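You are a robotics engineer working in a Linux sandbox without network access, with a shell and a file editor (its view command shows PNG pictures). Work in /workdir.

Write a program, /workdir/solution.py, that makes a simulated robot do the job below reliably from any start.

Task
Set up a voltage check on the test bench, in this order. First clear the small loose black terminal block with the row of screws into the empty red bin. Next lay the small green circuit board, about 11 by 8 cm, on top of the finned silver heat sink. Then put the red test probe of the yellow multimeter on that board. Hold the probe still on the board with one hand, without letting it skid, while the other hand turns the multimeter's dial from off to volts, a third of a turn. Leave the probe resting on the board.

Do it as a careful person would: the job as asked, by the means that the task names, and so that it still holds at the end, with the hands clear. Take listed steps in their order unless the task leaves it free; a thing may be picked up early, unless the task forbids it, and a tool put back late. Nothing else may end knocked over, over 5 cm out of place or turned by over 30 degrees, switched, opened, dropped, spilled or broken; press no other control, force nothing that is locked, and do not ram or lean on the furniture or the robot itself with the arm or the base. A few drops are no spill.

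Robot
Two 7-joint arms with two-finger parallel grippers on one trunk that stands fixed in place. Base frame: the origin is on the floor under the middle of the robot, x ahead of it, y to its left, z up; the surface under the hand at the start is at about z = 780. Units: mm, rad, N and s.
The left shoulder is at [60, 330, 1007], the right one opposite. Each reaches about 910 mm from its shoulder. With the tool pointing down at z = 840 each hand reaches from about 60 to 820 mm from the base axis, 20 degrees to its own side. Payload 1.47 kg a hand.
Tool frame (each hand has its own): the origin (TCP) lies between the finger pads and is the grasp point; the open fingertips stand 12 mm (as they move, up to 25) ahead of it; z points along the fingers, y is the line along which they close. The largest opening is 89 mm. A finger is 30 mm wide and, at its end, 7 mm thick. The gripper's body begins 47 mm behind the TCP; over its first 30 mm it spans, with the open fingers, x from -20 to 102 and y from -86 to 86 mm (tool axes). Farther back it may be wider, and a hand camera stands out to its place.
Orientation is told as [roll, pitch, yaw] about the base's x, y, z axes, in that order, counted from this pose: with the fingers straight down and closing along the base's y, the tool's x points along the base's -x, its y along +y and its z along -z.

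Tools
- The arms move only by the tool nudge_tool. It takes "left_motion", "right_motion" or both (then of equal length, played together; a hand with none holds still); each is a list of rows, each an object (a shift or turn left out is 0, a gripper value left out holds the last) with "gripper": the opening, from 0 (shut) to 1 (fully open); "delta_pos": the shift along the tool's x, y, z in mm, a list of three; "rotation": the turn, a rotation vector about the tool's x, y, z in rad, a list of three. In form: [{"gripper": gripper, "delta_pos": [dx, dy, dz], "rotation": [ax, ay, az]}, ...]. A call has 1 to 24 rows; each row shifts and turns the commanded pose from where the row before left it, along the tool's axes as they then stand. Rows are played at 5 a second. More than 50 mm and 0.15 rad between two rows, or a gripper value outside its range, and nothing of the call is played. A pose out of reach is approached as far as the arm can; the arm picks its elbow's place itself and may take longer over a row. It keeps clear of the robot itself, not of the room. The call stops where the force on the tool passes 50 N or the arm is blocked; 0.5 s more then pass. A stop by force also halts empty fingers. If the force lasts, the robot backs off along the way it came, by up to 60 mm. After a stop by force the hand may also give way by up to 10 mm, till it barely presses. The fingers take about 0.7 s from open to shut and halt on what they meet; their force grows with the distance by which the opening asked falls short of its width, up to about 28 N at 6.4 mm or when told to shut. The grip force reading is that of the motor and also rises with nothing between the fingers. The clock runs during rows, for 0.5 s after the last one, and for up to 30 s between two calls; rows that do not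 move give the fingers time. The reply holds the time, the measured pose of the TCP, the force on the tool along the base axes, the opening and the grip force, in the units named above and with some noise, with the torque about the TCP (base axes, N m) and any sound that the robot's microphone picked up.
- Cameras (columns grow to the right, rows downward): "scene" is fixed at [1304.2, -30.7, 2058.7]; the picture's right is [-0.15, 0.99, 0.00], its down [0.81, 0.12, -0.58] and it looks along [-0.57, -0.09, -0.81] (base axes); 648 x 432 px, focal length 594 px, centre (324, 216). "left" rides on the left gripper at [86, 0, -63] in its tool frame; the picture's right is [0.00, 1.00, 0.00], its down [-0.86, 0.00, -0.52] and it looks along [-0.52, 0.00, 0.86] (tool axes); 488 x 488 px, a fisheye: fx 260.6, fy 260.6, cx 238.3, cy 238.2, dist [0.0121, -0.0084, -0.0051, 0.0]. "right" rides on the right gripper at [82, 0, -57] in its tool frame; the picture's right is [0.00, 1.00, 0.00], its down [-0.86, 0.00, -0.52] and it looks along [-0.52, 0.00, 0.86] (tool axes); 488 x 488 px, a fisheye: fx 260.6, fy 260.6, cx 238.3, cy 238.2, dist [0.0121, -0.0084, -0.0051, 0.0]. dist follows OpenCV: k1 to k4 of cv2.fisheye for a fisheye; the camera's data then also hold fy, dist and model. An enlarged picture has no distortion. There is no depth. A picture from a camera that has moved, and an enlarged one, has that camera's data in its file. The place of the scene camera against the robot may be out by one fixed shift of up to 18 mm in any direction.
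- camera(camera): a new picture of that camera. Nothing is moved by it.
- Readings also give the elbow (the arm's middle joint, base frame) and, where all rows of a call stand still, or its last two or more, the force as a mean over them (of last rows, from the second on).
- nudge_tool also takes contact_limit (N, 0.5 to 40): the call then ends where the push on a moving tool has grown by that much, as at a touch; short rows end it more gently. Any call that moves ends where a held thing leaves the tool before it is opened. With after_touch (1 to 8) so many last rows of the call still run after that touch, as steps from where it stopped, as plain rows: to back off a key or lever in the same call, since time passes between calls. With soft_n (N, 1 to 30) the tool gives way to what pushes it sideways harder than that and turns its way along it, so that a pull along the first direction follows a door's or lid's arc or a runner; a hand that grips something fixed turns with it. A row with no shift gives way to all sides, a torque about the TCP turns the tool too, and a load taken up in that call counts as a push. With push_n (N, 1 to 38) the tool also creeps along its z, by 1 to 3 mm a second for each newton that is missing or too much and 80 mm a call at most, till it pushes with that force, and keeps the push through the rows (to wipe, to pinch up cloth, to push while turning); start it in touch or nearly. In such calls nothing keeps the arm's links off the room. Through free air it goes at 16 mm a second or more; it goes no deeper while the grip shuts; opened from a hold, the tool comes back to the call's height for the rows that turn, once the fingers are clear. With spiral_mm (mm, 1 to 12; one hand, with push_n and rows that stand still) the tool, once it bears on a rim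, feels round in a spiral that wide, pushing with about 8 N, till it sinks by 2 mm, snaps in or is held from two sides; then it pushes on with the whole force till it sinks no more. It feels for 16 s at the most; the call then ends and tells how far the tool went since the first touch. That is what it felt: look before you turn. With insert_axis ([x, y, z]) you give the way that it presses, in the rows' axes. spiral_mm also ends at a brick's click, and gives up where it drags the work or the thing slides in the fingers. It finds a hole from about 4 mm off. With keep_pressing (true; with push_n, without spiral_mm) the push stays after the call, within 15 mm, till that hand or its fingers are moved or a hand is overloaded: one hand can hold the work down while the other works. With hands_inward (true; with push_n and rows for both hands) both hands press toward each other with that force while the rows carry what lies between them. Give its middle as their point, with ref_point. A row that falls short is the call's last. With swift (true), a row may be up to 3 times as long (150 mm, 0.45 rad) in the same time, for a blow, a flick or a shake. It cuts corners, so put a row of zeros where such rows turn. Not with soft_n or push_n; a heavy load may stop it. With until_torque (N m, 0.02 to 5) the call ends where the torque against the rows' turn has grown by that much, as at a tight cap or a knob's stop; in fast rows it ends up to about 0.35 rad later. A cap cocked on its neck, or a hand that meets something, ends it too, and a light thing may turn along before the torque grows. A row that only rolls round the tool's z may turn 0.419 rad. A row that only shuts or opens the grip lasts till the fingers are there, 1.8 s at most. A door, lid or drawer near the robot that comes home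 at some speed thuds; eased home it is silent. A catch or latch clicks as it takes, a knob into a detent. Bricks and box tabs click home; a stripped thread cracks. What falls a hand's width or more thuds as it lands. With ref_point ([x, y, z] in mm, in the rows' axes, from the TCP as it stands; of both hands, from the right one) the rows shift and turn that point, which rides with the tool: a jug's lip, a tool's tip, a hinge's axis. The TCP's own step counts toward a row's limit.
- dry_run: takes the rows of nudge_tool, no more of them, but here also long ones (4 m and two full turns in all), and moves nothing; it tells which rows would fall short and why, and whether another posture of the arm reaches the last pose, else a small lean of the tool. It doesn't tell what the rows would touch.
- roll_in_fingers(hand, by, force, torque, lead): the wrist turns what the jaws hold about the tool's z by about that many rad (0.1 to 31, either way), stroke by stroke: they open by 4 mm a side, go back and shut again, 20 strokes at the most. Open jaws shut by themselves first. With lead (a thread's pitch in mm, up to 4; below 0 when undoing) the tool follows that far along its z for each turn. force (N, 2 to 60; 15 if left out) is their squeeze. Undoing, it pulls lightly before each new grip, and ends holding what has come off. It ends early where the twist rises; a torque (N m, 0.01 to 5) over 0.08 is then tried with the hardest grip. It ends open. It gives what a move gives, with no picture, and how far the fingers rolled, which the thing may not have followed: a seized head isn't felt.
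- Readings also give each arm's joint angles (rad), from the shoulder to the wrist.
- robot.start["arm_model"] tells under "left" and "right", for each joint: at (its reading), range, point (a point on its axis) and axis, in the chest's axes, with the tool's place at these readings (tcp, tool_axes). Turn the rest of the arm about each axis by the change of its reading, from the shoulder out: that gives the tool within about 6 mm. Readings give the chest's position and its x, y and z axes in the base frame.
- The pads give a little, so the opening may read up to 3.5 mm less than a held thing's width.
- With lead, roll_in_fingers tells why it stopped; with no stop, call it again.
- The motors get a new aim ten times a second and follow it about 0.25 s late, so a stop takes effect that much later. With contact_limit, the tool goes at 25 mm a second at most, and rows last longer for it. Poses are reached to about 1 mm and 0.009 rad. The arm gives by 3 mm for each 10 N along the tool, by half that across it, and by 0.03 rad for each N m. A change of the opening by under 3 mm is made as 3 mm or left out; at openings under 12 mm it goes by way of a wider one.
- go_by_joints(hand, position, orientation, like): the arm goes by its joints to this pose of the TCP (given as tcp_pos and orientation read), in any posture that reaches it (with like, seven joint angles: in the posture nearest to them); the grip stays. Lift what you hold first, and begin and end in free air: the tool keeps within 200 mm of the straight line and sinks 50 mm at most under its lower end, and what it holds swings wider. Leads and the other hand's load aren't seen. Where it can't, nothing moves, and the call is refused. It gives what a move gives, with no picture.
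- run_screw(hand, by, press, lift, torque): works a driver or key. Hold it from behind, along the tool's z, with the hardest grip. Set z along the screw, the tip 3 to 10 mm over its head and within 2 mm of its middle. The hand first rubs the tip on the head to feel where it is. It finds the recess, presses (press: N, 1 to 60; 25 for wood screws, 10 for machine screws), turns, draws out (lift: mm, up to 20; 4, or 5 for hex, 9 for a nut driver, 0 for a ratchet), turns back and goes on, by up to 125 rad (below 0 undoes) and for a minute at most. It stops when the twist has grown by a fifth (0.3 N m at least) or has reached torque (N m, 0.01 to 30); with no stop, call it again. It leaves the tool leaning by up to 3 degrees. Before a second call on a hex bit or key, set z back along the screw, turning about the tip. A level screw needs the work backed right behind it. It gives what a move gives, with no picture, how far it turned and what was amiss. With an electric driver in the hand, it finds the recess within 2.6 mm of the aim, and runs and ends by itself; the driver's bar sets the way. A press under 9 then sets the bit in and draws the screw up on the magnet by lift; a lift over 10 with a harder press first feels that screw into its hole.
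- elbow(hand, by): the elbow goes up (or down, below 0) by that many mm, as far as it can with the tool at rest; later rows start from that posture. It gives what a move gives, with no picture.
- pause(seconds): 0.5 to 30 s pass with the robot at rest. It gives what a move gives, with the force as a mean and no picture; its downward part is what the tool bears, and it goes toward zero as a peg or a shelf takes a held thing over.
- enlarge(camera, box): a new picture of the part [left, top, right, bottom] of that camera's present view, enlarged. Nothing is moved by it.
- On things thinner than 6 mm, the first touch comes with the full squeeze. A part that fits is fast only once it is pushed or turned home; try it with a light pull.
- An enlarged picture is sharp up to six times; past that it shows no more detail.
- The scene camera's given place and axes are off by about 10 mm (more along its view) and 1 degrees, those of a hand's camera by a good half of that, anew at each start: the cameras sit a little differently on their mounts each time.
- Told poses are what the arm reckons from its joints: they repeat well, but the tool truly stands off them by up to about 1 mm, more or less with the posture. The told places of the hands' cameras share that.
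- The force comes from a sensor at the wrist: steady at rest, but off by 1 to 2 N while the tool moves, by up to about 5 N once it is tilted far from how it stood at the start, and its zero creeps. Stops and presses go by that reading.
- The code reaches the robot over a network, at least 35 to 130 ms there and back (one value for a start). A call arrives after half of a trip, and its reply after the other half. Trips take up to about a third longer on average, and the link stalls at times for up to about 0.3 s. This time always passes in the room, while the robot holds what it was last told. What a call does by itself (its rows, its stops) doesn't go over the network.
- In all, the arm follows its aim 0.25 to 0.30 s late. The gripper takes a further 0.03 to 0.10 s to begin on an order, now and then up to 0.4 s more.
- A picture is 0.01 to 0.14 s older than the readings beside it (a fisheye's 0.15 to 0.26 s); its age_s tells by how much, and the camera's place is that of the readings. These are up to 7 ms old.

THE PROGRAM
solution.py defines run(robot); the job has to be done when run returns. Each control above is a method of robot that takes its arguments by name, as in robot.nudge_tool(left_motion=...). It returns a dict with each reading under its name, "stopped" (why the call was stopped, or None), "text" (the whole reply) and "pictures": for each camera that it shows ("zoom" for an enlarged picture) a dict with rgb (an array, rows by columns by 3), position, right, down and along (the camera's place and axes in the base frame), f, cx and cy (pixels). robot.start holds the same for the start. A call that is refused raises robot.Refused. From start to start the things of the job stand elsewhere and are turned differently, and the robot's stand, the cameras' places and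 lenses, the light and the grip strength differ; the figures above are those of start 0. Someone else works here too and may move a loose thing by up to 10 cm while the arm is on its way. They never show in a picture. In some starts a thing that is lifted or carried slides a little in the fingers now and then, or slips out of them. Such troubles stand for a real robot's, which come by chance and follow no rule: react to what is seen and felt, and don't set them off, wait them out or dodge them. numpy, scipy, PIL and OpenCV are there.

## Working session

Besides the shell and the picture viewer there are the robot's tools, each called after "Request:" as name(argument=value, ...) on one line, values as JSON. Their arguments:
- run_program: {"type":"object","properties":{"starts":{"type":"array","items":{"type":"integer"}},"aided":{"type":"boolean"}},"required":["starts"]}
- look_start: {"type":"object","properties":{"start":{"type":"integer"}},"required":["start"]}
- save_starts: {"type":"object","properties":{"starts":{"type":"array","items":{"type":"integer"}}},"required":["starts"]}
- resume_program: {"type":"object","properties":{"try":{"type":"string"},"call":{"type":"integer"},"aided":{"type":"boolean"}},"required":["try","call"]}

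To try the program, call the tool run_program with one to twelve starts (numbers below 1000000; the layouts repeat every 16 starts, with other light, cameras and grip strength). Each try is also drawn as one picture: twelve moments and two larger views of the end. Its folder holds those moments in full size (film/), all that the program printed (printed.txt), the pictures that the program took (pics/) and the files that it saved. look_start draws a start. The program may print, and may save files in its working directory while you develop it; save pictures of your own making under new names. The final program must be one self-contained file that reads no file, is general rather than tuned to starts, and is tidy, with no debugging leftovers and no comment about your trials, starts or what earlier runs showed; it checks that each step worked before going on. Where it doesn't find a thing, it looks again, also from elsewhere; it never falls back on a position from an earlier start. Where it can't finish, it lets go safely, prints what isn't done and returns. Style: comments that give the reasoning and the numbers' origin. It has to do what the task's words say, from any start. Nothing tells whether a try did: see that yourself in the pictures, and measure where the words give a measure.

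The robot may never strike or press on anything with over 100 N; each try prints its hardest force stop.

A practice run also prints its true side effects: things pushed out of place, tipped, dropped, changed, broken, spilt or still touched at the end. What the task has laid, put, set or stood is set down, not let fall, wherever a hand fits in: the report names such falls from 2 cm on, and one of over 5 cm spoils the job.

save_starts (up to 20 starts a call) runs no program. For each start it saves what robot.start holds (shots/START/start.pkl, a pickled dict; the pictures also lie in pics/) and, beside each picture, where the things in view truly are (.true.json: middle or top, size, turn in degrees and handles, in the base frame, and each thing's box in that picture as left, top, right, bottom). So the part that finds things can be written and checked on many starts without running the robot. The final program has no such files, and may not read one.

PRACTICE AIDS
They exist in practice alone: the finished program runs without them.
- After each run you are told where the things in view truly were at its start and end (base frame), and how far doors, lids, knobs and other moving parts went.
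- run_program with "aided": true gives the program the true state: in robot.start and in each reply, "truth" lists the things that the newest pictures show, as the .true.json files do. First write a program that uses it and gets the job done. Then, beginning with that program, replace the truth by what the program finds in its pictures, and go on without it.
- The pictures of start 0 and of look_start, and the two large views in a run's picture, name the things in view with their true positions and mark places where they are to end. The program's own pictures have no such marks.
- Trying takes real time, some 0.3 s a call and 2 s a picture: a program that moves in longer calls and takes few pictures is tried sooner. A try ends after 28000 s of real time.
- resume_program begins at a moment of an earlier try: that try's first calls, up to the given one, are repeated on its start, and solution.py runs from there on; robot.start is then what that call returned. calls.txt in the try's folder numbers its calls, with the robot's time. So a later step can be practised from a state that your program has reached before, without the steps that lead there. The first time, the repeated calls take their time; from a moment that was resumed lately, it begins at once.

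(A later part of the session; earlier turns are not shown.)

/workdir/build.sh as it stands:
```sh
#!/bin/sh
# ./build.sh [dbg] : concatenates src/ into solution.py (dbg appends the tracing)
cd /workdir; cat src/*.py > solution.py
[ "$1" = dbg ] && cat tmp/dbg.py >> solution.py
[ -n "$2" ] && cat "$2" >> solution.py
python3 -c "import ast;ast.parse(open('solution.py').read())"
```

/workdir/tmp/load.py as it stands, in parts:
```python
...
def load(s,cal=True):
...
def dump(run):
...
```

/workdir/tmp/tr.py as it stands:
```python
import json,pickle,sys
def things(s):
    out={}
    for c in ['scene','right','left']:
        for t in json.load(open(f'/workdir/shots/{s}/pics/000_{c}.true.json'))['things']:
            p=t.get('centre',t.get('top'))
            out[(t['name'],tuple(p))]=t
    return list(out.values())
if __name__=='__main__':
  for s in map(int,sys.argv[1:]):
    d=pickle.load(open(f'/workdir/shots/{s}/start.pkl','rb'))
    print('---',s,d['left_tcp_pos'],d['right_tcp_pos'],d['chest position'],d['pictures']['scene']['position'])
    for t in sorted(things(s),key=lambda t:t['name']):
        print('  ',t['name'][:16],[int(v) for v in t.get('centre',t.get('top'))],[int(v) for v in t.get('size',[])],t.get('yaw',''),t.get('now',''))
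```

```bash
cd /workdir; cat src/g_plan.py
```

```text
# ----------------------------------------------------------------------------- choosing grips and places

PAD = 30.0  # a finger's width


@dataclass(frozen=True)
class Grip:
    """A way to hold a kind of thing: the hand's yaw against its heading, the hand's lean, how
    far from its middle the pads sit, and the room that the open jaws leave it. With a `skew`
    the hand comes down askew, to fit a tight place, and the jaws swing the thing into line.
    With `slack` it follows a leaning thing's roll only part way, to keep the wrist in reach.
    It is `raised` where the fingers can't get all the way down."""
    kind: Kind
    turn: float
    lean: float = 0.0
    shift: float = 0.0
    spare: float = 22.0
    skew: float = 0.0
    slack: float = 0.0
    raised: float = 0.0

    @property
    def width(self):
        return self.kind.size[0 if self.turn % 180 == 90 else 1]

    @property
    def span(self):
        """How much of the opening the thing takes up before the jaws shut."""
        skew = np.radians(abs(self.skew))
        return self.width / np.cos(skew) + PAD * np.tan(skew)

    @property
    def opening(self):
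        return min(FULL_OPENING, round(self.span + self.spare))

    @property
    def release(self):
        """The opening that lets the thing go; by then it lies in line."""
        return replace(self, skew=0).opening

    @property
    def price(self):
        """Upright, square, central grips with room to spare hold best."""
        return (abs(self.lean) / 25 + abs(self.skew) / 15 + self.slack / 10 + abs(self.shift) / 35
                + (22 - self.opening + self.span) / 15)

    @property
    def sole(self):
        """The fingers' height above the thing's foot; less on a thin thing, to get past its widest part."""
        return min(4, self.kind.size[2] / 4) + self.raised

    @cached_property
    def contact(self):
        """Where the pads' touch begins and ends at half the thing's height, counted from the
        TCP the way that the fingers lean. Leaning pads reach down with one corner only."""
        lean, depth = np.radians(abs(self.lean)), self.kind.size[2] / 2 - self.sole
        first = tip_ahead(self.width) * np.sin(lean) - PAD / 2 * np.cos(lean) - depth * np.tan(lean)
        return first, first + min(PAD / np.cos(lean), 2 * depth / max(np.sin(2 * lean), 1e-9))

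    @property
    def overlap(self):
        """How much of the pads' touch lies on the thing."""
        touch = np.ptp(self.contact)
        return min(touch, touch / 2 + self.kind.size[1 if self.turn % 180 == 90 else 0] / 2 - abs(self.shift))

    @cached_property
    def offset(self):
        """The TCP in the thing's frame."""
        lean = np.radians(abs(self.lean))
        height = self.sole + tip_ahead(self.width) * np.cos(lean) + PAD / 2 * np.sin(lean)
        return (self.shift + np.sign(self.lean) * np.mean(self.contact)) * direction(self.turn) + height * UP

    @cached_property
    def axes(self):
        """The hand's turn against the thing."""
        return rotation(self.turn, self.lean)

    def pose(self, thing):
        """The hand's pose while it holds `thing`."""
        return Pose(thing.world(self.offset), *angles(thing.axes @ self.axes))

    def load(self, pose):
        """Where the thing is while the hand holds it at `pose`."""
        axes = pose.axes @ FINGERS_DOWN @ self.axes.T
        return Thing(self.kind, pose.place - axes @ self.offset, *angles(axes))

    def taking(self, thing):
        """The hand's pose to take `thing`, which will swing about the pads by the skew."""
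        pads = self.shift * direction(self.turn) + self.kind.size[2] / 2 * UP
        axes = thing.axes @ rotation(self.skew, 0, -np.clip(thing.roll, -self.slack, self.slack))
        return self.pose(Thing(self.kind, thing.world(pads) - axes @ pads, *angles(axes)))

    def tangle(self, thing):
        """The cost of getting the thing's lead between the jaws, or less so under a finger.
        A pinched lead springs out and flicks the thing along, and one that passes between
        the fingers winds round them. Beyond the thing's ends it has room."""
        if thing.lead is None:
            return 0.0
        pads = replace(thing, foot=thing.world(self.shift * direction(self.turn)))
        harm = np.where(np.abs(thing.local(thing.lead)[:, 0]) < self.kind.size[0] / 2 + 2, 0.25, 0.02)
        costs = []
        for skew in {0, self.skew}:
            along, across, _ = np.abs(replace(pads, heading=thing.heading + skew).local(thing.lead)).T
            costs.append(harm @ (ramp(along, PAD / 2 + 6, PAD / 2 - 2) * ramp(across, self.opening / 2 + 12, self.width / 2 + 5)))
        return min(8.0, max(costs))

    def holds(self, opening):
        """The pads give, so the reading may be 3.5 mm short; a little more for noise."""
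        return abs(opening - self.width) < 5


@cache
def grips(kind):
    """All grips that leave 5 mm a side and get a fair part of the pads on the thing, cheapest first."""
    choices = product((0, 90, 180, 270), (-20, -10, 0, 10, 17, 24, 30, 36), (0, -12, 12, -24, 24, -34, 34, -43, 43, -48, 48),
                      (22, 12), (0, -15, 15, -30, 30), {0, 15 * kind.tips[1]})
    every = [Grip(kind, *choice) for choice in choices]
    return sorted((grip for grip in every if grip.opening - grip.span >= 10 and grip.overlap >= min(kind.size[2] * 0.6, 20)),
                  key=lambda grip: grip.price)


def outline(thing):
    return thing.world(box_surface(*thing.kind.box, 8))


@dataclass(frozen=True)
class Plan:
    cost: float
    arm: Arm
    grip: Grip
    goal: Thing


def hand_cost(arm, pose, opening, relief):
    """The cost of having the hand at a pose, and of looking down at that place from above."""
    strain = max(arm.strain(pose), arm.strain(pose.moved(90 * UP)))
    return strain if np.isinf(strain) else strain + relief.crowding(pose.hand(opening))


def roomiest(goals, relief):
    """The best 200 goals once the room for the thing itself is priced in.
    A goal is a pair of a price and the thing as it would lie there."""
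    goals = [(price + relief.crowding(outline(goal) + 12 * UP), goal) for price, goal in goals]
    return sorted(goals, key=lambda pair: pair[0])[:200]


def rank_goals(arm, grip, start, goals, relief):
    """Plans for setting a thing down that is held with the hand at `start`, cheapest first."""
    plans = []
    for price, goal in goals:
        end = grip.pose(goal)
        cost = price + hand_cost(arm, end, grip.release, relief) + abs(arm.yaw_change(start, end)) / 250
        plans.append(Plan(cost, arm, grip, goal))
    return sorted(plans, key=lambda plan: plan.cost)


def best_plans(arms, thing, goals, relief, failed):
    """The ten cheapest ways to take `thing` and set it down at one of the goals.
    Grips cost extra near the `failed` poses, at which the hand didn't get hold."""
    picks, least = [], np.inf
    for grip, arm in product(grips(thing.kind), arms):
        if grip.price > least + 4:
            break
        pose = grip.taking(thing)
        cost = arm.price + grip.price + grip.tangle(thing) + hand_cost(arm, pose, grip.opening, relief)
        cost += sum(2 * ramp(np.linalg.norm(old.place - pose.place), PAD, 0) for old in failed
                    if abs(wrap(old.yaw - pose.yaw, 180)) < 10)
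        picks.append((cost, arm, grip))
        least = min(least, cost)
    goals, plans = roomiest(goals, relief), []
    for cost, arm, grip in sorted(picks, key=lambda pick: pick[0])[:40]:
        if cost >= min((plan.cost for plan in plans), default=np.inf) + 1:
            break
        start = grip.taking(thing)
        for plan in rank_goals(arm, grip, start, goals, relief)[:2]:
            # A goal's heading also tells the way round to it; the other way would wind a lead about the fingers.
            wound = abs(arm.yaw_change(start, grip.pose(plan.goal)) - plan.goal.heading + thing.heading) > 180
            plans.append(replace(plan, cost=cost + plan.cost + 3 * (wound and thing.kind is PROBE)))
    return sorted((plan for plan in plans if np.isfinite(plan.cost)), key=lambda plan: plan.cost)[:10]


def in_bin(things):
    """Places for the block on the bin's floor, the nearer its middle the better."""
    home = things[BIN]
    return [(np.hypot(x / 2, y) / 40, Thing(BLOCK, home.world((x, y, BIN_FLOOR)), home.heading + turn))
            for x, y, turn in product((-50, -25, 0, 25, 50), (-30, -15, 0, 15, 30), range(0, 360, 30))]


def on_sink(things):
    """Places for the board: centred on the sink, and better along it than across."""
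    sink = things[SINK]
    return [(turn % 180 / 45, Thing(BOARD, sink.world((0, 0, SINK.size[2])), sink.heading + turn))
            for turn in range(0, 360, 90)]


def on_board(things):
    """Places for the probe, centred on the board. Its lead comes up over the bench's edge from
    the meter's side; with its rear end pointing there, the lead's pull can't roll or swing it."""
    board = things[BOARD]
    middle = board.world((0, 0, BOARD.size[2]))
    trailing = trailing_heading(things, middle)
    return [(abs(turn) / 200, Thing(PROBE, middle - PROBE.nose / 4 * direction(trailing + turn), trailing + turn))
            for turn in range(-120, 121, 15)]


def trailing_heading(things, place):
    """The heading at which the probe would trail its lead at that place. It is counted on from
    the present one so that the rear end swings toward the side where the lead now runs."""
    probe = things[PROBE]
    ways = [place - things[METER].world((-200, -100, 0))]
    if probe.lead is not None and len(probe.lead):
        back = probe.world((-PROBE.size[0] / 2, 0, 0)) - probe.lead
        ways.insert(0, back[np.linalg.norm(back, axis=1).argmax()])
    heading = probe.heading
    for x, y, _ in ways:
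        heading += wrap(np.degrees(np.arctan2(y, x)) - heading)
    return heading


def on_bench(things, kind, front_edge):
    """Places on the bare bench, well behind its edge, that the right hand reaches upright."""
    places = [np.array([x, y, BENCH]) for x, y in product(np.arange(front_edge + 80, 700, 40), range(-480, 40, 40))]
    if kind is PROBE:
        return [(abs(turn) / 200, Thing(kind, place, trailing_heading(things, place) + turn))
                for place, turn in product(places, range(-60, 61, 30))]
    return [(0.0, Thing(kind, place, heading)) for place, heading in product(places, range(0, 360, 60))]
```

```bash
cd /workdir; sed -n 1,250p src/h_job.py
```

```text
# ----------------------------------------------------------------------------- the job

ATTEMPTS = 8  # for each step
HOVER = 100.0  # a look from this far above a grip shows the thing whole, with 100 mm around it

# Between them, these poses (x, y, z, yaw, lean) show all that the hands reach, from all sides.
SURVEY = {"left": [(430, 150, 1040, 10, 15), (520, 40, 1020, 70, 15), (660, 130, 1020, 165, 25), (520, 280, 1020, 260, 15)],
          "right": [(420, -480, 1040, -35, 15), (430, -170, 1040, 0, 15), (560, -200, 1020, -90, 15), (700, -340, 1020, -180, 25)]}
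RESTS_ON = {BLOCK: (BOARD, SINK), BOARD: (SINK,), PROBE: (BOARD, SINK), BIN: (), SINK: (), METER: ()}
DIAL = Kind("dial", (39, 39, 24))  # stands on the meter's face
OFF = 120.0  # the dial's off mark lies a third of a turn anticlockwise from V
PRESS = 4.0  # N on the held probe: many times its lead's pull, and gentle on the board


def pointer_angle(view, meter):
    """Degrees from V, anticlockwise, of the white line on the dial; None if it doesn't show.
    The line runs from 3 to 15 mm off the dial's axis. Its own slant is the surer measure."""
    flat = Grid((-18, -18), (18, 18), 0.25)
    top = meter.world(flat.at(METER.size[2] + DIAL.size[2]) + (DIAL_OFFSET, 0, 0))
    light = cv2.GaussianBlur(view.sample(view.rgb.min(-1).astype(np.float32), top), (0, 0), 1.5)
    # Sheen on the knob is broad; the line is what an opening by 5 mm takes away.
    line = (light - ndimage.grey_opening(light, 21)) * (np.linalg.norm(flat.xy, axis=-1) < 17)
    blobs, count = ndimage.label(line > 0.5 * line.max())
    points = flat.xy[blobs == 1 + np.argmax(ndimage.sum(line, blobs, range(1, count + 2)))]
    if len(points) < 50:
        return None
    spreads, axes = np.linalg.eigh(np.cov(points.T))
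    outward = axes[:, 1] @ points.mean(0)
    if not (2.2 < np.sqrt(spreads[1]) < 5 and spreads[1] > 5 * spreads[0] and abs(outward) > 4):
        return None
    x, y = axes[:, 1] * np.sign(outward)
    return float(np.degrees(np.arctan2(y, x)))


def around(place, radius=140):
    """Where to seek a thing that was at this place: someone may have moved it by 100 mm."""
    return Grid(place[:2] - radius, place[:2] + radius, 2.5)


class Job:
    """The steps of the job, and what is known of the bench as they go."""

    def __init__(self, robot):
        self.robot = robot
        self.left, self.right = Arm(robot, "left"), Arm(robot, "right")
        self.first_views = [arm.view(robot.start["pictures"][arm.hand]) for arm in (self.left, self.right)]
        self.asides = cycle((0, 50, -50, 25, -25))
        self.things = {}
        self.clutter = None
        self.failed = []  # poses at which a hand didn't get hold
        self.dropped = set()  # kinds that left the hand without being set down
        self.at_volts = False

    # ---- looking

    def survey(self):
        """Pictures of the whole bench from both hands. Each survey stands a little aside from the last."""
        views, aside = [], next(self.asides)
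        for arm in (self.left, self.right):
            self.other(arm).park()
            arm.park()
            own = []
            for x, y, z, yaw, lean in SURVEY[arm.hand]:
                arm.go(Pose(np.array([x, y + aside, z], float), yaw, lean), opening=FULL_OPENING)
                own.append(arm.look())
            if not arm.calibrated:
                arm.calibrated = calibrate(own, Grid((300, -750), (950, 480), 1.25))
            views += own
        return views

    def get_bearings(self):
        """Calibrates the cameras, finds the job's things and maps what else is in the way."""
        for arm in (self.left, self.right):
            arm.unfold()
        views = self.survey()
        if not (self.left.calibrated and self.right.calibrated):
            raise Setback("a hand's camera doesn't show its fingers clearly")
        missing = [kind.name for kind in RESTS_ON if kind not in self.things and not self.discover(kind, views)]
        if missing:
            raise Setback("can't find the " + ", ".join(missing))
        views += self.first_views
        self.clutter = Clutter(views)
        for view in views:
            self.clutter.carve(view, self.things.values())

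    def ground(self, kind, place):
        """The height at which a thing of this kind would come to rest at that place."""
        return max([BENCH] + [thing.top for base, thing in self.things.items()
                              if base in RESTS_ON[kind] and thing.covers(place, 0)])

    def spot(self, kind, views, grid):
        """Seeks a thing in the pictures, on the bench and on all that it may lie on; notes it if found."""
        known = [self.things[kind].foot[2]] if kind in self.things else []
        levels = {BENCH, *known, *(self.things[base].top for base in RESTS_ON[kind] if base in self.things and known)}
        found = [thing for level in levels for thing in search(kind, views, grid, level)
                 if thing.match > kind.least and level in (self.ground(kind, thing.foot), *known)]
        if found:
            self.things[kind] = best_first(found)[0]
        return bool(found)

    def spot_fallen(self, kind, views, place):
        """The same for a thing that fell at that place. It may lean, or have tumbled some way off the bin's rim."""
        found = [search_fallen(looks, views, around(place, 220)) for looks in (kind, FALLEN_BLOCK) if looks == kind]
        thing = max(found, key=lambda thing: thing.match / thing.kind.least)
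        if thing.match <= thing.kind.least:
            return False
        ground = self.ground(kind, thing.foot)
        leans = np.hypot(thing.pitch, thing.roll) > 6 or thing.foot[2] > ground + 8  # less may be the fit's error
        self.things[kind] = thing if leans and any(kind.tips) else refine(thing.laid(ground), views)
        return True

    def discover(self, kind, views):
        """Seeks a thing all over the bench. Where no likeness is good enough from afar,
        a hand looks straight down on the best ones."""
        if self.spot(kind, views, AREA):
            return True
        for guess in search(kind, views, AREA, BENCH):
            arm = self.left if guess.foot[1] > 0 else self.right
            self.other(arm).park()
            arm.go(arm.overlooking(guess.foot, 180))
            view = arm.look()
            if (self.spot(kind, [view], around(guess.foot))
                    or kind in self.dropped and self.spot_fallen(kind, views + [view], guess.foot)):
                return True
        return False

    def find(self, kind, arm):
        """Finds a thing anew: from where the hand is, then from higher up and from several sides,
        then all over the bench. One picture doesn't tell how a fallen thing lies."""
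        last, views = self.things[kind].foot, []
        for twist in (None, arm.twist(arm.pose), 180, 90, 270):
            if twist is not None:
                self.travel(arm, arm.overlooking(last, twist))
            views.append(arm.look())
            if kind not in self.dropped and self.spot(kind, views[-1:], around(last)):
                break
        else:
            if not self.spot_fallen(kind, views, last):
                if arm.grip or self.other(arm).grip or not self.discover(kind, self.survey()):
                    raise Setback(f"can't find the {kind.name}")
                return self.things[kind]
        self.clutter.carve(views[-1], self.lying())
        if kind is PROBE:
            self.things[kind] = replace(self.things[kind], lead=lead_near(self.things[kind], views[-1], self.things[BIN]))
        return self.things[kind]

    def confirm(self, kind, arm):
        """Whether a thing still is where it was, as far as the hand leaves it in sight; refines its place."""
        old = self.things[kind]
        new = refine(old, [arm.look()])
        same = (new.seen > 0.25 and new.match > old.kind.least * new.seen
                and np.linalg.norm(new.foot - old.foot) < 8 and abs(new.heading - old.heading) < 8)
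        if same and new.seen > 0.6:
            self.things[kind] = new
        return same

    def lying(self, but=None):
        """The known things that aren't in a hand."""
        held = [arm.grip.kind for arm in (self.left, self.right) if arm.grip]
        return [thing for kind, thing in self.things.items() if kind is not but and kind not in held]

    def relief(self, but=None):
        return self.clutter.relief(self.lying(but))

    # ---- moving

    def other(self, arm):
        return self.right if arm is self.left else self.left

    def travel(self, arm, goal, opening=None):
        """Goes straight, but rises over what is in the way. A load stays low, so that it wouldn't
        fall far. It ends above the goal if anything is within 6 mm there: that part has to be felt."""
        relief, start = self.relief(), arm.pose
        step, headroom = (25, 12) if arm.grip else (45, 35)
        goal = goal.moved(max(0, relief.depths(arm.shape(goal, round(opening or arm.opening)))[2]) * UP)
        way = [start] + arm.between(start, goal, step)
        widest = round(max(arm.opening, opening or 0))
        needed = [pose.place[2] + max(0, relief.depths(arm.shape(pose, widest))[-1] + headroom) for pose in way]
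        needed = ndimage.maximum_filter1d(needed, 3)  # a row early and late, as the arm cuts corners
        heights = np.minimum(np.maximum.accumulate(needed), np.maximum.accumulate(needed[::-1])[::-1])
        arm.go(*(pose.at_height(z) for pose, z in zip(way, heights)), goal, opening=opening, step=step)

    def close_on(self, arm, grip, thing):
        """Lowers the open hand around a thing, feeling for anything in the way, and shuts it."""
        pose, normal = grip.taking(thing), thing.axes[:, 2]
        self.failed.append(pose)
        arm.go(pose.moved((arm.pose.place[2] - pose.place[2]) / normal[2] * normal))
        if arm.feel(pose, 4):
            # The tips sink as they shut. They may shut above what they met, if 6 mm of them stay on the thing.
            grip = replace(grip, raised=(arm.pose.place - pose.place) @ normal + tip_ahead(grip.width) - tip_ahead(grip.opening))
            if grip.sole > thing.kind.size[2] - 6:
                raise Setback(f"the hand met something on its way down to the {thing.kind.name}")
            arm.go(grip.taking(thing))
        arm.set_fingers(0)
        if not grip.holds(arm.opening):
            arm.set_fingers(grip.opening)
            raise Setback(f"the fingers missed the {thing.kind.name}")
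        self.failed.pop()
        arm.grip = grip

    def take(self, arm, grip):
        """Grips a thing, after a last look from just above it."""
        kind = grip.kind
        thing = self.things[kind]
        self.travel(arm, grip.taking(thing).moved((kind.size[2] + 25) * thing.axes[:, 2]), grip.opening)
        if not self.confirm(kind, arm):
            raise Setback(f"the {kind.name} was moved")
        self.close_on(arm, grip, self.things[kind])

    def lift(self, arm):
        """Takes the load off its ground, and draws it out sideways if something overhangs it."""
        arm.go(arm.pose.moved(8 * UP), step=4)
        relief, start = self.relief(), arm.pose

        def cost(shift):
            end = start.moved(shift)
            brushing = max(relief.crowding(pose.hand(round(arm.opening))) for pose in arm.between(start, end, 10))
            return relief.crowding(outline(arm.grip.load(end)) + 20 * UP) + brushing + np.linalg.norm(shift) / 40

        if relief.depths(outline(arm.grip.load(start)) + 20 * UP)[1] > 0:
            shift = min([0 * UP] + [way * direction(heading) for way in range(20, 121, 20) for heading in range(0, 360, 20)], key=cost)
            if arm.feel(start.moved(shift), 5):
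                raise Setback(f"the {arm.grip.kind.name} is caught")

    def set_down(self, arm, goal):
        """Lowers the load onto its place till it is felt to bear, and only then lets go."""
        pose = arm.grip.pose(goal)
        self.travel(arm, pose.moved(25 * UP))
        touched = arm.feel(pose.moved(-8 * UP), 2)
        if not arm.grip.holds(arm.opening):
            raise Setback(f"the {goal.kind.name} slipped out")
        if not touched or arm.pose.place[2] > pose.place[2] + 15:
            raise Setback(f"the {goal.kind.name} doesn't come to rest at the height it should")
        self.dropped.discard(goal.kind)
        self.let_go(arm)

    def let_go(self, arm):
        """Opens the hand, notes where its load should now lie, and rises to look at it."""
        grip, arm.grip = arm.grip, None
        thing = grip.load(arm.pose)
        self.things[grip.kind] = thing.laid(self.ground(grip.kind, thing.foot))
        arm.set_fingers(grip.release)
        arm.go(arm.pose.moved(30 * UP), step=10)
        arm.go(arm.pose.at_height(max(arm.pose.place[2], grip.pose(self.things[grip.kind]).place[2] + HOVER)))

    def recover(self, arm):
        """After a setback: puts a load down on free bench, and gets the hand clear."""
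        if arm.grip and arm.grip.holds(arm.opening):
```

```bash
cd /workdir; sed -n 250,500p src/h_job.py; cat tmp/dbg.py tmp/x_drop.py tmp/ed.py tmp/lg.sh tmp/v12.py tmp/x_resume.py
```

```text
        if arm.grip and arm.grip.holds(arm.opening):
            try:
                relief = self.relief()
                spots = [(price + np.linalg.norm(goal.foot - arm.pose.place) / 200, goal)
                         for price, goal in on_bench(self.things, arm.grip.kind, self.clutter.front_edge)]
                self.set_down(arm, rank_goals(arm, arm.grip, arm.pose, roomiest(spots, relief), relief)[0].goal)
            except Setback:
                if arm.grip and arm.grip.holds(arm.opening):
                    arm.feel(arm.pose.at_height(BENCH), 4)
        if arm.grip:
            self.dropped.add(arm.grip.kind)
            self.let_go(arm)
        elif arm.pose.place[2] < BENCH + 130:
            arm.go(arm.pose.at_height(BENCH + 130))

    # ---- putting one thing on another

    def first_workable(self, plans, thing):
        """The first of these plans that the robot itself finds within reach, or None."""
        for plan in plans:
            start, end = plan.grip.taking(thing), plan.grip.pose(plan.goal)
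            self.other(plan.arm).park()
            if plan.arm.can_reach(start.moved(90 * UP), start, start.moved(90 * UP), end.moved(90 * UP), end):
                return plan
        return None

    def plan_move(self, kind, goals, arms):
        """Plans a move, and tells whether it is direct. Where no one grip suits both ends,
        it plans a stop on free bench instead."""
        thing, relief = self.things[kind], self.relief(but=kind)
        plan = self.first_workable(best_plans(arms, thing, goals(self.things), relief, self.failed), thing)
        if not plan or plan.cost > 5:
            stops = best_plans(arms, thing, on_bench(self.things, kind, self.clutter.front_edge), relief, self.failed)
            stop = self.first_workable([stop for stop in stops if not plan or stop.cost < plan.cost - 2], thing)
            if stop:
                return stop, False
        if not plan:
            raise Setback(f"no hand reaches the {kind.name}")
        return plan, True

    def aim(self, arm, base, goals, goal):
        """Stops short of the goal, where the load doesn't hide its base, and checks that the base hasn't moved."""
        for _ in range(3):
            pose, old = arm.grip.pose(goal), self.things[base]
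            # Best is the side away from the camera, but the load is never held out over the bench's edge.
            ways = [80 * direction(pose.yaw + turn) for turn in sorted(range(-120, 121, 15), key=abs)]
            short = next(way for way in ways if way[0] > min(0, self.clutter.front_edge + 70 - goal.foot[0]))
            self.travel(arm, pose.moved(short + (old.top + 30 - goal.foot[2]) * UP))
            if not self.confirm(base, arm):
                self.find(base, arm)
            new = self.things[base]
            if new.foot[2] != old.foot[2]:
                break
            if np.linalg.norm(new.foot - old.foot) < 20 and abs(wrap(new.heading - old.heading, base.period)) < 10:
                return replace(goal, foot=goal.foot + new.foot - old.foot)
            relief = self.relief()
            plan = rank_goals(arm, arm.grip, arm.pose, roomiest(goals(self.things), relief), relief)[0]
            if plan.cost > 6:
                break
            goal = plan.goal
        raise Setback(f"the {base.name} was moved to where this grip can't follow")

    def move(self, kind, base, goals):
        """Moves a thing onto or into its base, and looks where it has come to lie."""
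        # The plan from afar tells from where to look; the plan after that look is the one to follow.
        arms = [self.right, self.left]
        plan, direct = self.plan_move(kind, goals, arms)
        for _ in range(3):
            arm, old = plan.arm, self.things[kind]
            self.travel(arm, plan.grip.taking(old).moved(HOVER * UP), plan.grip.opening)
            moved = np.linalg.norm(self.find(kind, arm).foot - old.foot) > 15
            plan, direct = self.plan_move(kind, goals, arms if moved else [arm])
            if not moved:
                break
        arm = plan.arm
        # What fell into its place is set down anew, where the hand has room for that.
        if self.in_place(kind) and (kind not in self.dropped or plan.cost > 4):
            self.dropped.discard(kind)
            return
        self.take(arm, plan.grip)
        self.lift(arm)
        self.set_down(arm, self.aim(arm, base, goals, plan.goal) if direct else plan.goal)
        self.find(kind, arm)

    def in_place(self, kind):
        """Whether a thing was last seen, and not just supposed, where the job wants it."""
        thing, sink, board = self.things[kind], self.things[SINK], self.things[BOARD]
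        if kind is BLOCK:
            there = self.things[BIN].covers(outline(thing), 0).all()
        elif kind is BOARD:
            there = thing.foot[2] == sink.top and np.linalg.norm((thing.foot - sink.foot)[:2]) < 15
        else:
            there = thing.foot[2] == board.top and board.covers(thing.foot, -18)
        return there and thing.match > 0

    # ---- the voltage check

    def hold_probe(self):
        """The right hand grips the probe as it lies on the board, clear of its lead."""
        arm = self.right
        self.left.park()

        def best_grip():
            probe, relief = self.things[PROBE], self.relief(but=PROBE)
            return min((grip for grip in grips(PROBE) if not grip.lean and not grip.skew),
                       key=lambda grip: (grip.price + grip.tangle(probe) + hand_cost(arm, grip.pose(probe), grip.opening, relief)
                                         + abs(arm.yaw_change(arm.pose, grip.pose(probe))) / 250))

        grip = best_grip()
        self.travel(arm, grip.pose(self.things[PROBE]).moved(HOVER * UP), grip.opening)
        self.find(PROBE, arm)
        if not self.in_place(PROBE):
            raise Setback("the probe has left the board")
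        self.take(arm, best_grip())

    def probe_is_held(self):
        """Whether the right hand still has the probe, at the height of the board."""
        arm = self.right
        arm.reply = self.robot.pause(seconds=0.5)
        return arm.grip.holds(arm.opening) and abs(arm.grip.load(arm.pose).foot[2] - self.things[BOARD].top) < 4

    def read_dial(self):
        """Looks at the meter from above; returns its dial as a thing that points the way its white line does."""
        arm = self.left
        for twist in (200, 160, 240, 120):
            old = self.things[METER]
            above = Pose(old.world((DIAL_OFFSET, 0, METER.size[2] + DIAL.size[2] + HOVER)), 0)
            self.travel(arm, replace(above, yaw=arm.bearing(above) + twist), Grip(DIAL, 0).opening)
            meter = self.find(METER, arm)
            foot = meter.world((DIAL_OFFSET, 0, METER.size[2]))
            angle = pointer_angle(arm.look_closely(foot + DIAL.size[2] * UP), meter)
            if angle is not None and np.linalg.norm(meter.foot - old.foot) < 30:
                return Thing(DIAL, foot, meter.heading + angle), angle
        raise Setback("can't read the dial")

    def dial_grip(self, dial, turn):
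        """The knob is round, so any grip will do whose whole turn is clear and within the wrist's range."""
        arm, relief = self.left, self.relief()

        def cost(grip):
            start, end = grip.pose(dial), grip.pose(replace(dial, heading=dial.heading + turn))
            if abs(arm.yaw_change(start, end) - turn) > 1:
                return np.inf
            return (max(hand_cost(arm, pose, grip.opening, relief) for pose in [start] + arm.between(start, end, 99, 20))
                    + abs(arm.yaw_change(arm.pose, start)) / 250)

        return min((Grip(DIAL, heading) for heading in range(0, 360, 15)), key=cost)

    def turn_dial(self):
        """Turns the dial from off till its line is seen to point at V, with the probe held all the while.
        A turn that was broken off begins again from off. The meter is loose and may turn along a little."""
        arm, from_off = self.left, False
        for _ in range(6):
            dial, angle = self.read_dial()
            from_off = from_off or abs(angle - OFF) < 20
            if not self.probe_is_held():
                raise Setback("the probe isn't held any more")
            if from_off and abs(angle) < 5:
                return
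            turn = (0 if from_off else OFF - 5) - angle
            grip = self.dial_grip(dial, turn)
            self.travel(arm, grip.pose(dial).moved((DIAL.size[2] + 25) * UP), grip.opening)
            if not self.confirm(METER, arm):
                continue
            self.close_on(arm, grip, replace(dial, foot=self.things[METER].world((DIAL_OFFSET, 0, METER.size[2]))))
            arm.grip = None  # the dial is no load to carry
            try:
                arm.go(replace(arm.pose, yaw=arm.pose.yaw + turn))
            finally:
                arm.set_fingers(grip.opening)
        raise Setback("the dial doesn't settle at V")

    def switch_to_volts(self):
        """Presses the probe onto the board with the right hand for as long as the left one is at the dial."""
        arm = self.right
        self.hold_probe()
        resting = arm.pose
        try:
            if arm.play([STILL] * 10, push_n=PRESS, keep_pressing=True) or not self.probe_is_held():
                raise Setback("the probe doesn't bear on the board")
            self.turn_dial()
            self.at_volts = True
        finally:
            # The press goes first, or the opening fingers would land on the board and drag it.
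            # The arm's aim lies deeper than its reading by its give, 0.3 mm for each newton.
            arm.play(arm.rows([resting.moved(0.3 * PRESS * UP)], 1) + [STILL])
            self.let_go(arm)
        self.find(PROBE, arm)

    # ---- the whole

    def to_do(self):
        """The steps that aren't done, in their order, each with the way to do it."""
        def settled(kind):
            return self.clutter and self.in_place(kind) and kind not in self.dropped

        steps = [("find the things on the bench", self.clutter, self.get_bearings),
                 ("put the terminal block into the bin", settled(BLOCK), lambda: self.move(BLOCK, BIN, in_bin)),
                 ("lay the board on the heat sink", settled(BOARD), lambda: self.move(BOARD, SINK, on_sink)),
                 ("leave the red probe on the board", settled(PROBE), lambda: self.move(PROBE, BOARD, on_board)),
                 ("turn the dial to volts while the probe is held", self.at_volts, self.switch_to_volts)]
        return [(name, step) for name, done, step in steps if not done]

    def work(self):
        """Always tries the first step that isn't done, so what has come undone is done again."""
        tries = Counter()
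        while self.to_do():
            name, step = self.to_do()[0]
            tries[name] += 1
            if tries[name] > ATTEMPTS:
                raise Setback(f"{ATTEMPTS} tries didn't {name}")
            try:
                step()
            except (Setback, self.robot.Refused) as setback:
                print("Setback:", setback)
                for arm in (self.left, self.right):
                    self.recover(arm)


def run(robot):
    job = Job(robot)
    try:
        job.work()
    except (Setback, robot.Refused) as reason:
        print("Stopped:", reason)
    finally:
        for arm in (job.left, job.right):
            try:
                job.recover(arm)
                arm.park()
            except (Setback, robot.Refused) as reason:
                print(f"The {arm.hand} hand isn't home: {reason}")
    print("Not done: " + "; ".join(name for name, _ in job.to_do()) if job.to_do() else "Done.")


# ---- development only
import time as _time, json as _json, traceback as _tb, pickle as _pk
_run = run
_LOG = []
def _fmt(v):
    if isinstance(v, Thing):
        tilt = f" p{v.pitch:.0f} r{v.roll:.0f}" if v.pitch or v.roll else ""
        return f"{v.kind.name.split()[-1]}{'*' if v.kind is FALLEN_BLOCK else ''}({v.foot[0]:.0f},{v.foot[1]:.0f},{v.foot[2]:.0f},{wrap(v.heading):.0f}{tilt} m{v.match:.2f} s{v.seen:.2f})"
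    if isinstance(v, Pose): return f"({v.place[0]:.0f},{v.place[1]:.0f},{v.place[2]:.1f},{wrap(v.yaw):.0f},{v.lean:.0f}" + (f",{v.roll:.0f})" if abs(v.roll) > 1.5 else ")")
    if isinstance(v, Grip): return f"G(t{v.turn} l{v.lean} s{v.shift} k{v.skew}{" slack" * (v.slack > 0)} o{v.opening:.0f})"
    if isinstance(v, Plan): return f"P({v.cost:.1f} {v.arm.hand} {_fmt(v.grip)} {_fmt(v.goal)})"
    if isinstance(v, Arm): return v.hand
    if isinstance(v, Kind): return v.name.split()[-1]
    if isinstance(v, (tuple, list)): return "[" + " ".join(_fmt(x) for x in v[:4]) + "]"
    if isinstance(v, (float, np.floating)): return f"{v:.1f}"
    if isinstance(v, (bool, np.bool_, int, str)) or v is None: return str(v)
    return "."
_STATE = dict(n=0, t=0, pics=0, truth={})
_TN = {"terminal block": "terminal block", "circuit board": "control board", "red probe": "test probe", "heat sink": "heat sink", "multimeter": "multimeter", "red bin": "red reject bin"}
def _true(kind):
    t = _STATE["truth"].get(_TN[kind.name])
    return f"TRUE {t.get('centre', t.get('top'))} {t['yaw']}".replace(".0", "") if t else ""
def _log(s): _LOG.append(f"{_STATE['t']:6.1f} #{_STATE['n']} {s}")
def _trace(cls, name, extra=None):
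    f = getattr(cls, name, None)
    if f is None: return
    def g(self, *a, **k):
        try: r = f(self, *a, **k)
        except Exception as e:
            _log(f"{name} {_fmt(a)} !! {e}"); raise
        _log(f"{name} {_fmt(a)} -> {_fmt(r)} {extra(self, a) if extra else ''}")
        return r
    setattr(cls, name, g)
for _n in ("plan_move", "aim", "lift", "read_dial", "probe_is_held"): _trace(Job, _n)
_trace(Job, "find", lambda s, a: _true(a[0]))
_trace(Arm, "unfold", lambda s, a: s.hand)
_trace(Job, "confirm", lambda s, a: _fmt(_STATE.get("refined")))
_trace(Job, "get_bearings", lambda s, a: " ".join(_fmt(t) for t in s.things.values()))
for _n in ("feel", "set_fingers"): _trace(Arm, _n, lambda s, a: f"{s.hand} at {_fmt(s.pose)} o{s.opening:.1f} F{s.read('ft_force')} j3={s.read('joint angles')[2]:.1f}")
_refine = refine
def refine(*a, **k):
    _STATE["refined"] = r = _refine(*a, **k); return r
_search_fallen = search_fallen
def search_fallen(kind, views, grid):
    t0 = _time.process_time(); r = _search_fallen(kind, views, grid)
    _log(f"fallen {_fmt(r)} {_true(kind)} cpu {_time.process_time() - t0:.0f}")
    _DUMP.append(dict(call="fallen", kind=kind.name, views=[v.index for v in views], grid=grid.low, found=_plain(r), truth=dict(_STATE["truth"])))
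    return r
class _Spy:
    def __init__(self, robot): self._r = robot
    def __getattr__(self, n):
        f = getattr(self._r, n)
        if n in ("start", "Refused"): return f
        def g(**k):
            _STATE["n"] += 1
            r = f(**k); _STATE["t"] = r.get("t", _STATE["t"]) or _STATE["t"]
            if n in ("camera", "enlarge"):
                _STATE["pics"] += 1; _log(f"picture {_STATE['pics']} {n} {k.get('camera')}")
                for t in r.get("truth") or []:
                    if not (t["name"] == "test probe" and t.get("yaw") == -85): _STATE["truth"][t["name"]] = t
            if r.get("stopped") and "changed by as much" not in r["stopped"]: _log("STOP " + r["stopped"])
            if n == "dry_run" and "fall short" in r["text"]: _log("DRY " + r["text"][:200])
            for line in r["text"].splitlines():
                if "sound" in line.lower() or "heard" in line.lower(): _log("SOUND " + line[:150])
            return r
        return g
_DUMP, _VIEWS = [], []
def _plain(t): return (t.kind.name, t.foot, t.heading, t.pitch, t.roll, t.match, t.seen, t.lead)
_view = Arm.view
def _keep_view(self, picture):
    v = _view(self, picture); v.index = len(_VIEWS)
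    _VIEWS.append(dict(n=_STATE["n"], hand=self.hand, pic={k: x for k, x in picture.items() if k != "rgb"}, png=cv2.imencode(".png", v.rgb)[1], mount=v.mount, tcp=v.tcp, R=v.tool_axes, opening=v.opening, load=v.load and _plain(v.load), truth=dict(_STATE["truth"])))
    return v
Arm.view = _keep_view
def _dumping(name):
    f = getattr(Job, name)
    def g(self, kind, *a, **k):
        try: return f(self, kind, *a, **k)
        finally:
            d = dict(call=name, n=_STATE["n"], kind=kind.name, things=[_plain(t) for t in self.things.values()], truth=dict(_STATE["truth"]))
            if name == "plan_move":
                d["heights"] = (self.relief(but=kind).grown[..., 0] - BENCH).astype(np.uint8); d["edge"] = self.clutter.front_edge
            else: d["views"] = [a[0].last_view.index]
            _DUMP.append(d)
    setattr(Job, name, g)
for _n in ("plan_move", "find", "confirm"): _dumping(_n)
def run(robot):
    try: _run(_Spy(robot))
    except Exception: print(_tb.format_exc()[-900:])
    finally:
        open("log.txt", "w").write("\n".join(_LOG) + "\n"); print(f"t={_STATE['t']:.0f} calls={_STATE['n']} pics={_STATE['pics']} cpu={_time.process_time():.0f}")
        _pk.dump((_DUMP, _VIEWS), open("dump.pkl", "wb"))


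# ---- practice harness: lets go of things at awkward places, to try the recovery
ATTEMPTS = 20
_DROPS = {"terminal block": 1, "circuit board": 2, "red probe": 3}
_aim = Job.aim
def _dropping_aim(self, arm, base, goals, goal):
    kind = arm.grip.kind
    if _DROPS[kind.name] > 0:
        _DROPS[kind.name] -= 1
        rng = np.random.default_rng(int(abs(self.robot.start["right_tcp_pos"][0] * 10 + self.left.mount[0] * 1e4)) + _STATE["n"])
        b = self.things[base]
        for _ in range(500):
            way = rng.uniform(0, 360)
            half = np.array(b.kind.size[:2]) / 2
            edge = min(half / np.maximum(np.abs(direction(way)[:2]), 1e-6))
            out = {"terminal block": (-2, 14), "circuit board": (3, 28), "red probe": (2, 30)}[kind.name]
            foot = b.world((edge + rng.uniform(*out)) * direction(way)); foot[2] = b.top + 20
            pose = arm.grip.pose(Thing(kind, foot, goal.heading + rng.uniform(-50, 50)))
            if foot[0] > self.clutter.front_edge + 95 and arm.strain(pose) < 1: break
        self.travel(arm, pose)
        _log(f"DROP at {_fmt(arm.grip.load(arm.pose))}")
        arm.set_fingers(arm.grip.release)
        raise Setback(f"dropped the {kind.name} on purpose")
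    return _aim(self, arm, base, goals, goal)
Job.aim = _dropping_aim
def sub(path, old, new):
    path='/workdir/src/'+[f for f in __import__('os').listdir('/workdir/src') if f.startswith(path)][0]
    s=open(path).read(); assert s.count(old)==1, (path, old[:60], s.count(old)); open(path,'w').write(s.replace(old,new))
def swap(path, start, end, new):
    path='/workdir/src/'+[f for f in __import__('os').listdir('/workdir/src') if f.startswith(path)][0]
    s=open(path).read(); a=s.index(start); b=s.index(end,a) if end else len(s); open(path,'w').write(s[:a]+new+s[b:])
#!/bin/sh
# lg.sh RUN_DIR FROM_PATTERN [TO_PATTERN]
grep -v picture runs/$1/log.txt | sed -e 's/ m0.00 s0.00//g; s/ \. / /g; s/-> None //; s/ j3=.*//' | cut -c1-${W:-170} | sed -n "/$2/,/${3:-zzzzzz}/p"
from load import *
L=dump(sys.argv[1]); W=dump.views
ims=[]
for n in map(int,sys.argv[2:]):
    v=min(W,key=lambda w:abs(w.n-n)); im=v.rgb[...,::-1].copy(); cv2.putText(im,str(v.n),(5,25),0,0.8,(0,255,255),2); ims.append(im)
while len(ims)%3: ims.append(ims[0]*0)
cv2.imwrite('m.png',np.vstack([np.hstack(ims[i:i+3]) for i in range(0,len(ims),3)]))


# ---- practice harness: starts from a moment at which things have fallen
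_init = Job.__init__
def _resumed(self, robot):
    robot.start["pictures"] = {h: robot.camera(camera=h)["pictures"][h] for h in ("left", "right")}
    _init(self, robot); self.dropped = {BLOCK, BOARD}
Job.__init__ = _resumed
```

```bash
cd /workdir; ./build.sh; cp -r src src_v3; ls runs | tail -20; W=150 tmp/lg.sh 019_start121 'plan_move \[probe' | head -70
```

```text
016_start100
016_start103
016_start104
016_start105
016_start107
016_start108
016_start109
016_start111
016_start96
016_start97
016_start98
016_start99
017_start114
017_start116
017_start125
018_start114
019_start115
019_start121
019_start124
019_start126
 329.6 #167 plan_move [probe [right left]] -> [P(3.1 right G(t180 l0 s-48 k15 o44) probe(438,-59,836,-71)) True] 
 335.2 #169 find [probe right] -> probe(444,22,780,-3 m0.68 s1.00) TRUE [432, 77, 786] -13
 335.2 #170 plan_move [probe [right]] -> [P(3.1 right G(t180 l0 s-48 k15 o44) probe(438,-59,836,-71)) True] 
 338.4 #172 confirm [probe right] -> True probe(445,22,780,-3 m0.70 s1.00)
 342.1 #174 feel [(493,19,807.8,-168,-0) 4] -> False right at (494,19,806.6,-168,0) o44.0 F[-0.3  0.2  0.4]
 343.6 #175 set_fingers [0] right at (494,19,806.8,-168,0) o13.3 F[-0.2  0.2  0.3]
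 344.8 #176 lift [right] 
 347.7 #177 DROP at probe(499,-69,856,-29 p-0 r-0)
 349.1 #178 set_fingers [36] right at (542,-92,883.2,151,0) o36.0 F[-0.1  0.4  0.6]
 350.3 #179 set_fingers [36] right at (542,-92,883.2,151,0) o36.0 F[0.  0.2 0.6]
 352.6 #182 plan_move [probe [right left]] -> [P(1.7 right G(t180 l0 s-48 k0 o36) probe(438,-59,836,-71)) True] 
 369.6 #193 fallen probe(512,-16,780,-36 p1 r0 m0.84 s1.00) TRUE [432, 77, 786] -13 cpu 4
 369.6 #193 find [probe right] -> probe(512,-16,780,-37 m0.84 s1.00) TRUE [432, 77, 786] -13
 369.6 #194 plan_move [probe [right left]] -> [P(1.4 right G(t0 l0 s34 k0 o36) probe(438,-59,836,-71)) True] 
 398.2 #206 fallen probe(513,-16,783,-36 p0 r0 m0.83 s1.00) TRUE [432, 77, 786] -13 cpu 4
 398.2 #206 find [probe right] -> probe(513,-16,780,-36 m0.83 s1.00) TRUE [432, 77, 786] -13
 398.2 #207 plan_move [probe [right]] -> [P(1.4 right G(t0 l10 s12 k0 o36) probe(438,-59,836,-71)) True] 
 410.1 #210 confirm [probe right] -> True probe(513,-16,780,-36 m0.84 s1.00)
 413.8 #212 feel [(522,-23,810.1,-36,10) 4] -> False right at (521,-23,809.8,-36,10) o36.0 F[-0.2  0.2  0. ]
 415.4 #213 set_fingers [0] right at (521,-23,809.7,-36,10) o13.6 F[-0.2  0.2  0.4]
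 416.5 #214 lift [right] 
 418.2 #215 STOP stopped in row 6 (right hand): the held thing left the tool; the commanded pose is now the measured one
 419.5 #216 set_fingers [36] right at (515,-34,888.7,-51,10) o36.0 F[-0.3  0.7  0.3]
 421.9 #219 plan_move [probe [right left]] -> [P(2.3 right G(t0 l10 s43 k0 o36) probe(438,-59,836,-71)) True] 
 440.1 #230 fallen probe(496,-21,781,-41 p2 r0 m0.83 s1.00) TRUE [432, 77, 786] -13 cpu 4
 440.1 #230 find [probe right] -> probe(496,-21,780,-40 m0.83 s1.00) TRUE [432, 77, 786] -13
 440.1 #231 plan_move [probe [right]] -> [P(2.4 right G(t0 l10 s34 k0 o36) probe(438,-59,836,-71)) True] 
 452.0 #234 confirm [probe right] -> True probe(498,-21,780,-40 m0.85 s1.00)
 455.7 #236 feel [(523,-42,810.1,-40,10) 4] -> False right at (523,-42,809.7,-40,10) o36.0 F[-0.2  0.5  0.4]
 457.3 #237 set_fingers [0] right at (522,-42,809.8,-40,10) o13.6 F[-0.6  0.3  0.2]
 460.1 #239 feel [(532,-25,818.3,-40,10) 5] -> False right at (533,-25,818.1,-40,10) o13.3 F[-0.4  0.2  0. ]
 460.1 #239 lift [right] 
 462.9 #240 DROP at probe(496,-133,856,-23 p-0 r0)
 464.5 #241 set_fingers [36] right at (526,-146,886.0,-23,10) o36.3 F[-0.3  0.4  0.2]
 465.7 #242 set_fingers [36] right at (526,-146,886.0,-23,10) o36.3 F[-0.4  0.4  0. ]
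 468.0 #245 plan_move [probe [right left]] -> [P(0.9 right G(t180 l0 s-12 k0 o36) probe(438,-59,836,-71)) True] 
 490.0 #257 fallen probe(471,-153,814,-67 p30 r0 m0.81 s1.00) TRUE [432, 77, 786] -13 cpu 4
 490.0 #257 find [probe right] -> probe(471,-153,814,-67 p30 r0 m0.81 s1.00) TRUE [432, 77, 786] -13
 490.0 #258 plan_move [probe [right left]] -> [P(0.2 right G(t180 l0 s0 k0 o36) probe(438,-59,836,-71)) True] 
 513.6 #269 fallen probe(470,-153,816,-68 p30 r0 m0.83 s1.00) TRUE [432, 77, 786] -13 cpu 4
 513.6 #269 find [probe right] -> probe(470,-153,816,-68 p30 r0 m0.83 s1.00) TRUE [432, 77, 786] -13
 513.6 #270 plan_move [probe [right]] -> [P(0.4 right G(t180 l0 s0 k0 o36) probe(438,-59,836,-71)) True] 
 520.7 #272 confirm [probe right] -> True probe(471,-155,816,-69 p30 r0 m0.78 s1.00)
 524.4 #274 feel [(476,-168,839.6,111,-30) 4] -> False right at (476,-168,839.4,112,-30) o36.3 F[-0.4  0.6 -0.2]
 526.0 #275 set_fingers [0] right at (476,-168,839.3,112,-30) o13.9 F[-0.1  0.7  0.2]
 527.1 #276 lift [right] 
 530.4 #277 STOP stopped in row 13 (right hand): the held thing left the tool; the commanded pose is now the measured one
 530.4 #277 aim [right board probe(438,-59,836,-71)] !! something slipped from the right hand
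 532.0 #278 set_fingers [36] right at (454,20,893.6,109,0) o36.0 F[-0.2  0.4  0.3]
 534.3 #281 plan_move [probe [right left]] -> [P(1.0 right G(t180 l0 s12 k0 o36) probe(438,-59,836,-71)) True] 
 552.5 #292 fallen probe(436,46,782,-3 p1 r0 m0.81 s1.00) TRUE [432, 77, 786] -13 cpu 4
 552.5 #292 find [probe right] -> probe(437,47,780,-4 m0.78 s1.00) TRUE [432, 77, 786] -13
 552.5 #293 plan_move [probe [right left]] -> [P(1.5 right G(t180 l10 s0 k0 o36) probe(438,-59,836,-71)) True] 
 574.5 #304 fallen probe(437,47,782,-4 p2 r0 m0.78 s1.00) TRUE [432, 77, 786] -13 cpu 3
 574.5 #304 find [probe right] -> probe(437,47,780,-4 m0.77 s1.00) TRUE [432, 77, 786] -13
 574.5 #305 plan_move [probe [right]] -> [P(1.5 right G(t180 l10 s0 k0 o36) probe(438,-59,836,-71)) True] 
 581.5 #307 confirm [probe right] -> True probe(437,46,780,-4 m0.76 s1.00)
 585.0 #309 feel [(439,46,810.1,176,10) 4] -> True right at (439,46,819.3,175,10) o36.0 F[-0.1  0.3  0.7]
 586.4 #311 plan_move [probe [right left]] -> [P(2.6 right G(t0 l-10 s-12 k-15 o44) probe(438,-59,836,-71)) True] 
 609.7 #322 fallen probe(437,47,782,-4 p-3 r0 m0.81 s1.00) TRUE [432, 77, 786] -13 cpu 4
 609.7 #322 find [probe right] -> probe(437,47,780,-4 m0.74 s1.00) TRUE [432, 77, 786] -13
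 609.7 #323 plan_move [probe [right]] -> [P(2.5 right G(t180 l17 s0 k-15 o44) probe(438,-59,836,-71)) True] 
 616.6 #325 confirm [probe right] -> True probe(436,46,780,-4 m0.81 s1.00)
 620.4 #327 feel [(438,46,811.2,161,17) 4] -> True right at (438,47,819.7,161,17) o44.0 F[0.1 0.6 1.5]
 621.8 #329 plan_move [probe [right left]] -> [P(2.8 right G(t180 l-10 s-34 k0 o36) probe(438,-59,836,-71)) True] 
 639.6 #340 fallen probe(437,47,781,-4 p3 r0 m0.76 s1.00) TRUE [432, 78, 786] -13 cpu 4
 639.6 #340 find [probe right] -> probe(437,47,780,-4 m0.73 s1.00) TRUE [432, 78, 786] -13
 639.6 #341 plan_move [probe [right]] -> [P(1.9 right G(t0 l0 s-24 k0 o36) probe(438,-59,836,-71)) True] 
 651.5 #344 confirm [probe right] -> True probe(442,47,780,-4 m0.69 s1.00)
 655.1 #346 feel [(418,49,807.8,-4,-0) 4] -> True right at (419,48,817.3,-5,0) o36.0 F[-0.1  0.4  0.6]
```

```bash
cd /workdir; python3 - <<'E'
import sys; sys.path.insert(0,'tmp')
import pickle
D,V=pickle.load(open('runs/019_start121/dump.pkl','rb'))
last=None
for v in V:
    t=v['truth'].get('test probe')
    s=(t and (t.get('centre'),t['yaw']))
    if s!=last: print(v['n'],v['hand'],s); last=s
E
cat tmp/load.py; ls runs/019_start121; python3 tmp/tr.py 9 2>/dev/null | head -30
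```

```text
4 left ([457.0, 23.0, 787.0], -3.0)
160 right ([475.0, -45.0, 853.0], -78.0)
166 right ([432.0, 77.0, 786.0], -13.0)
331 right ([432.0, 78.0, 786.0], -13.0)
351 right ([432.0, 78.0, 786.0], -14.0)
387 right ([432.0, 79.0, 786.0], -14.0)
407 right ([431.0, 67.0, 786.0], -14.0)
import pickle,glob,sys,time,numpy as np,cv2,os
G={}
exec('\n'.join(open(f).read() for f in sorted(glob.glob('/workdir/src/*.py'))),G); globals().update({k:v for k,v in G.items() if not k.startswith('__')})
def load(s,cal=True):
    D=pickle.load(open(f'/workdir/data/{s}.pkl','rb')); M={'left':np.zeros(6),'right':np.zeros(6)}
    if cal: M=pickle.load(open('/workdir/data/mounts.pk','rb'))[s]
    T={}
    for d in D:
        d['v']=View(d['pic'],M[d['hand']],d['tcp'],d['R'],d['opening'])
        for t in d['truth'] or []:
            n=t['name']
            if n=='test probe' and t['yaw']==-85: n='black probe'
            T[n]=t
    return D,M,T
def views(D,tag,hand=None): return [d['v'] for d in D if d['tag']==tag and hand in (None,d['hand'])]
KN={'terminal block':(BLOCK,0,0),'red reject bin':(BIN,270,0),'control board':(BOARD,0,0),'heat sink':(SINK,90,0),'test probe':(PROBE,0,-13),'multimeter':(METER,90,0)}
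def truth(T,n):
    k,turn,off=KN[n]; t=T[n]; c=t.get('centre',t.get('top')); h=t['yaw']+turn
    return Thing(k,np.array([c[0],c[1],780.])+off*direction(h),h)
def err(a,t):
    d=t.local(a.foot); return np.array([d[0],d[1],wrap(a.heading-t.heading,t.kind.period)])
KINDS={k.name:k for k in G.values() if isinstance(k,Kind) and k is not FALLEN_BLOCK}
def unplain(p): return Thing(KINDS[p[0]],*p[1:])
def dump(run):
    L,V=pickle.load(open(f'/workdir/runs/{run}/dump.pkl','rb'))
    W=[View(dict(v['pic'],rgb=cv2.imdecode(v['png'],1)),v['mount'],v['tcp'],v['R'],v['opening'],v['load'] and unplain(v['load'])) for v in V]
    for w,v in zip(W,V): w.T=v['truth']; w.n=v['n']; w.hand=v['hand']
    for d in L:
        d['things']={KINDS[p[0]]:unplain(p) for p in d.get('things',[])}; d['kind']=KINDS[d['kind']]
        if 'views' in d: d['vs']=[W[i] for i in d['views']]; d['v']=d['vs'][-1]
        d['T']=d['truth']
    dump.views=W
    return L
class FR:
    start={}
calls.txt
dump.pkl
film
film.png
log.txt
pics
printed.txt
solution.py
--- 9 [358.2, 157.4, 1151.9] [337.3, -618.9, 1114.0] [0.1, 0.0, 1007.0] [1116.3 -348.2 1663.9]
   control board [670, -160, 790] [110, 75, 20] 0.0 
   heat sink [441, -65, 798] [70, 110, 36] -168.0 
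   load bank handwh [590, 183, 828] []  0.0
   multimeter [528, 324, 800] [94, 180, 40] -78.0 
   multimeter dial [513, 320, 833] []  0.0
   parts bin [581, -441, 817] [160, 240, 75] 5.0 
   red reject bin [581, -441, 784] [148, 228] 5.0 
   terminal block [637, -252, 792] [70, 30, 24] -39.0 
   test probe [457, 23, 787] [112, 13, 14] -3.0 
   test probe [564, 24, 787] [112, 13, 14] -85.0 
```

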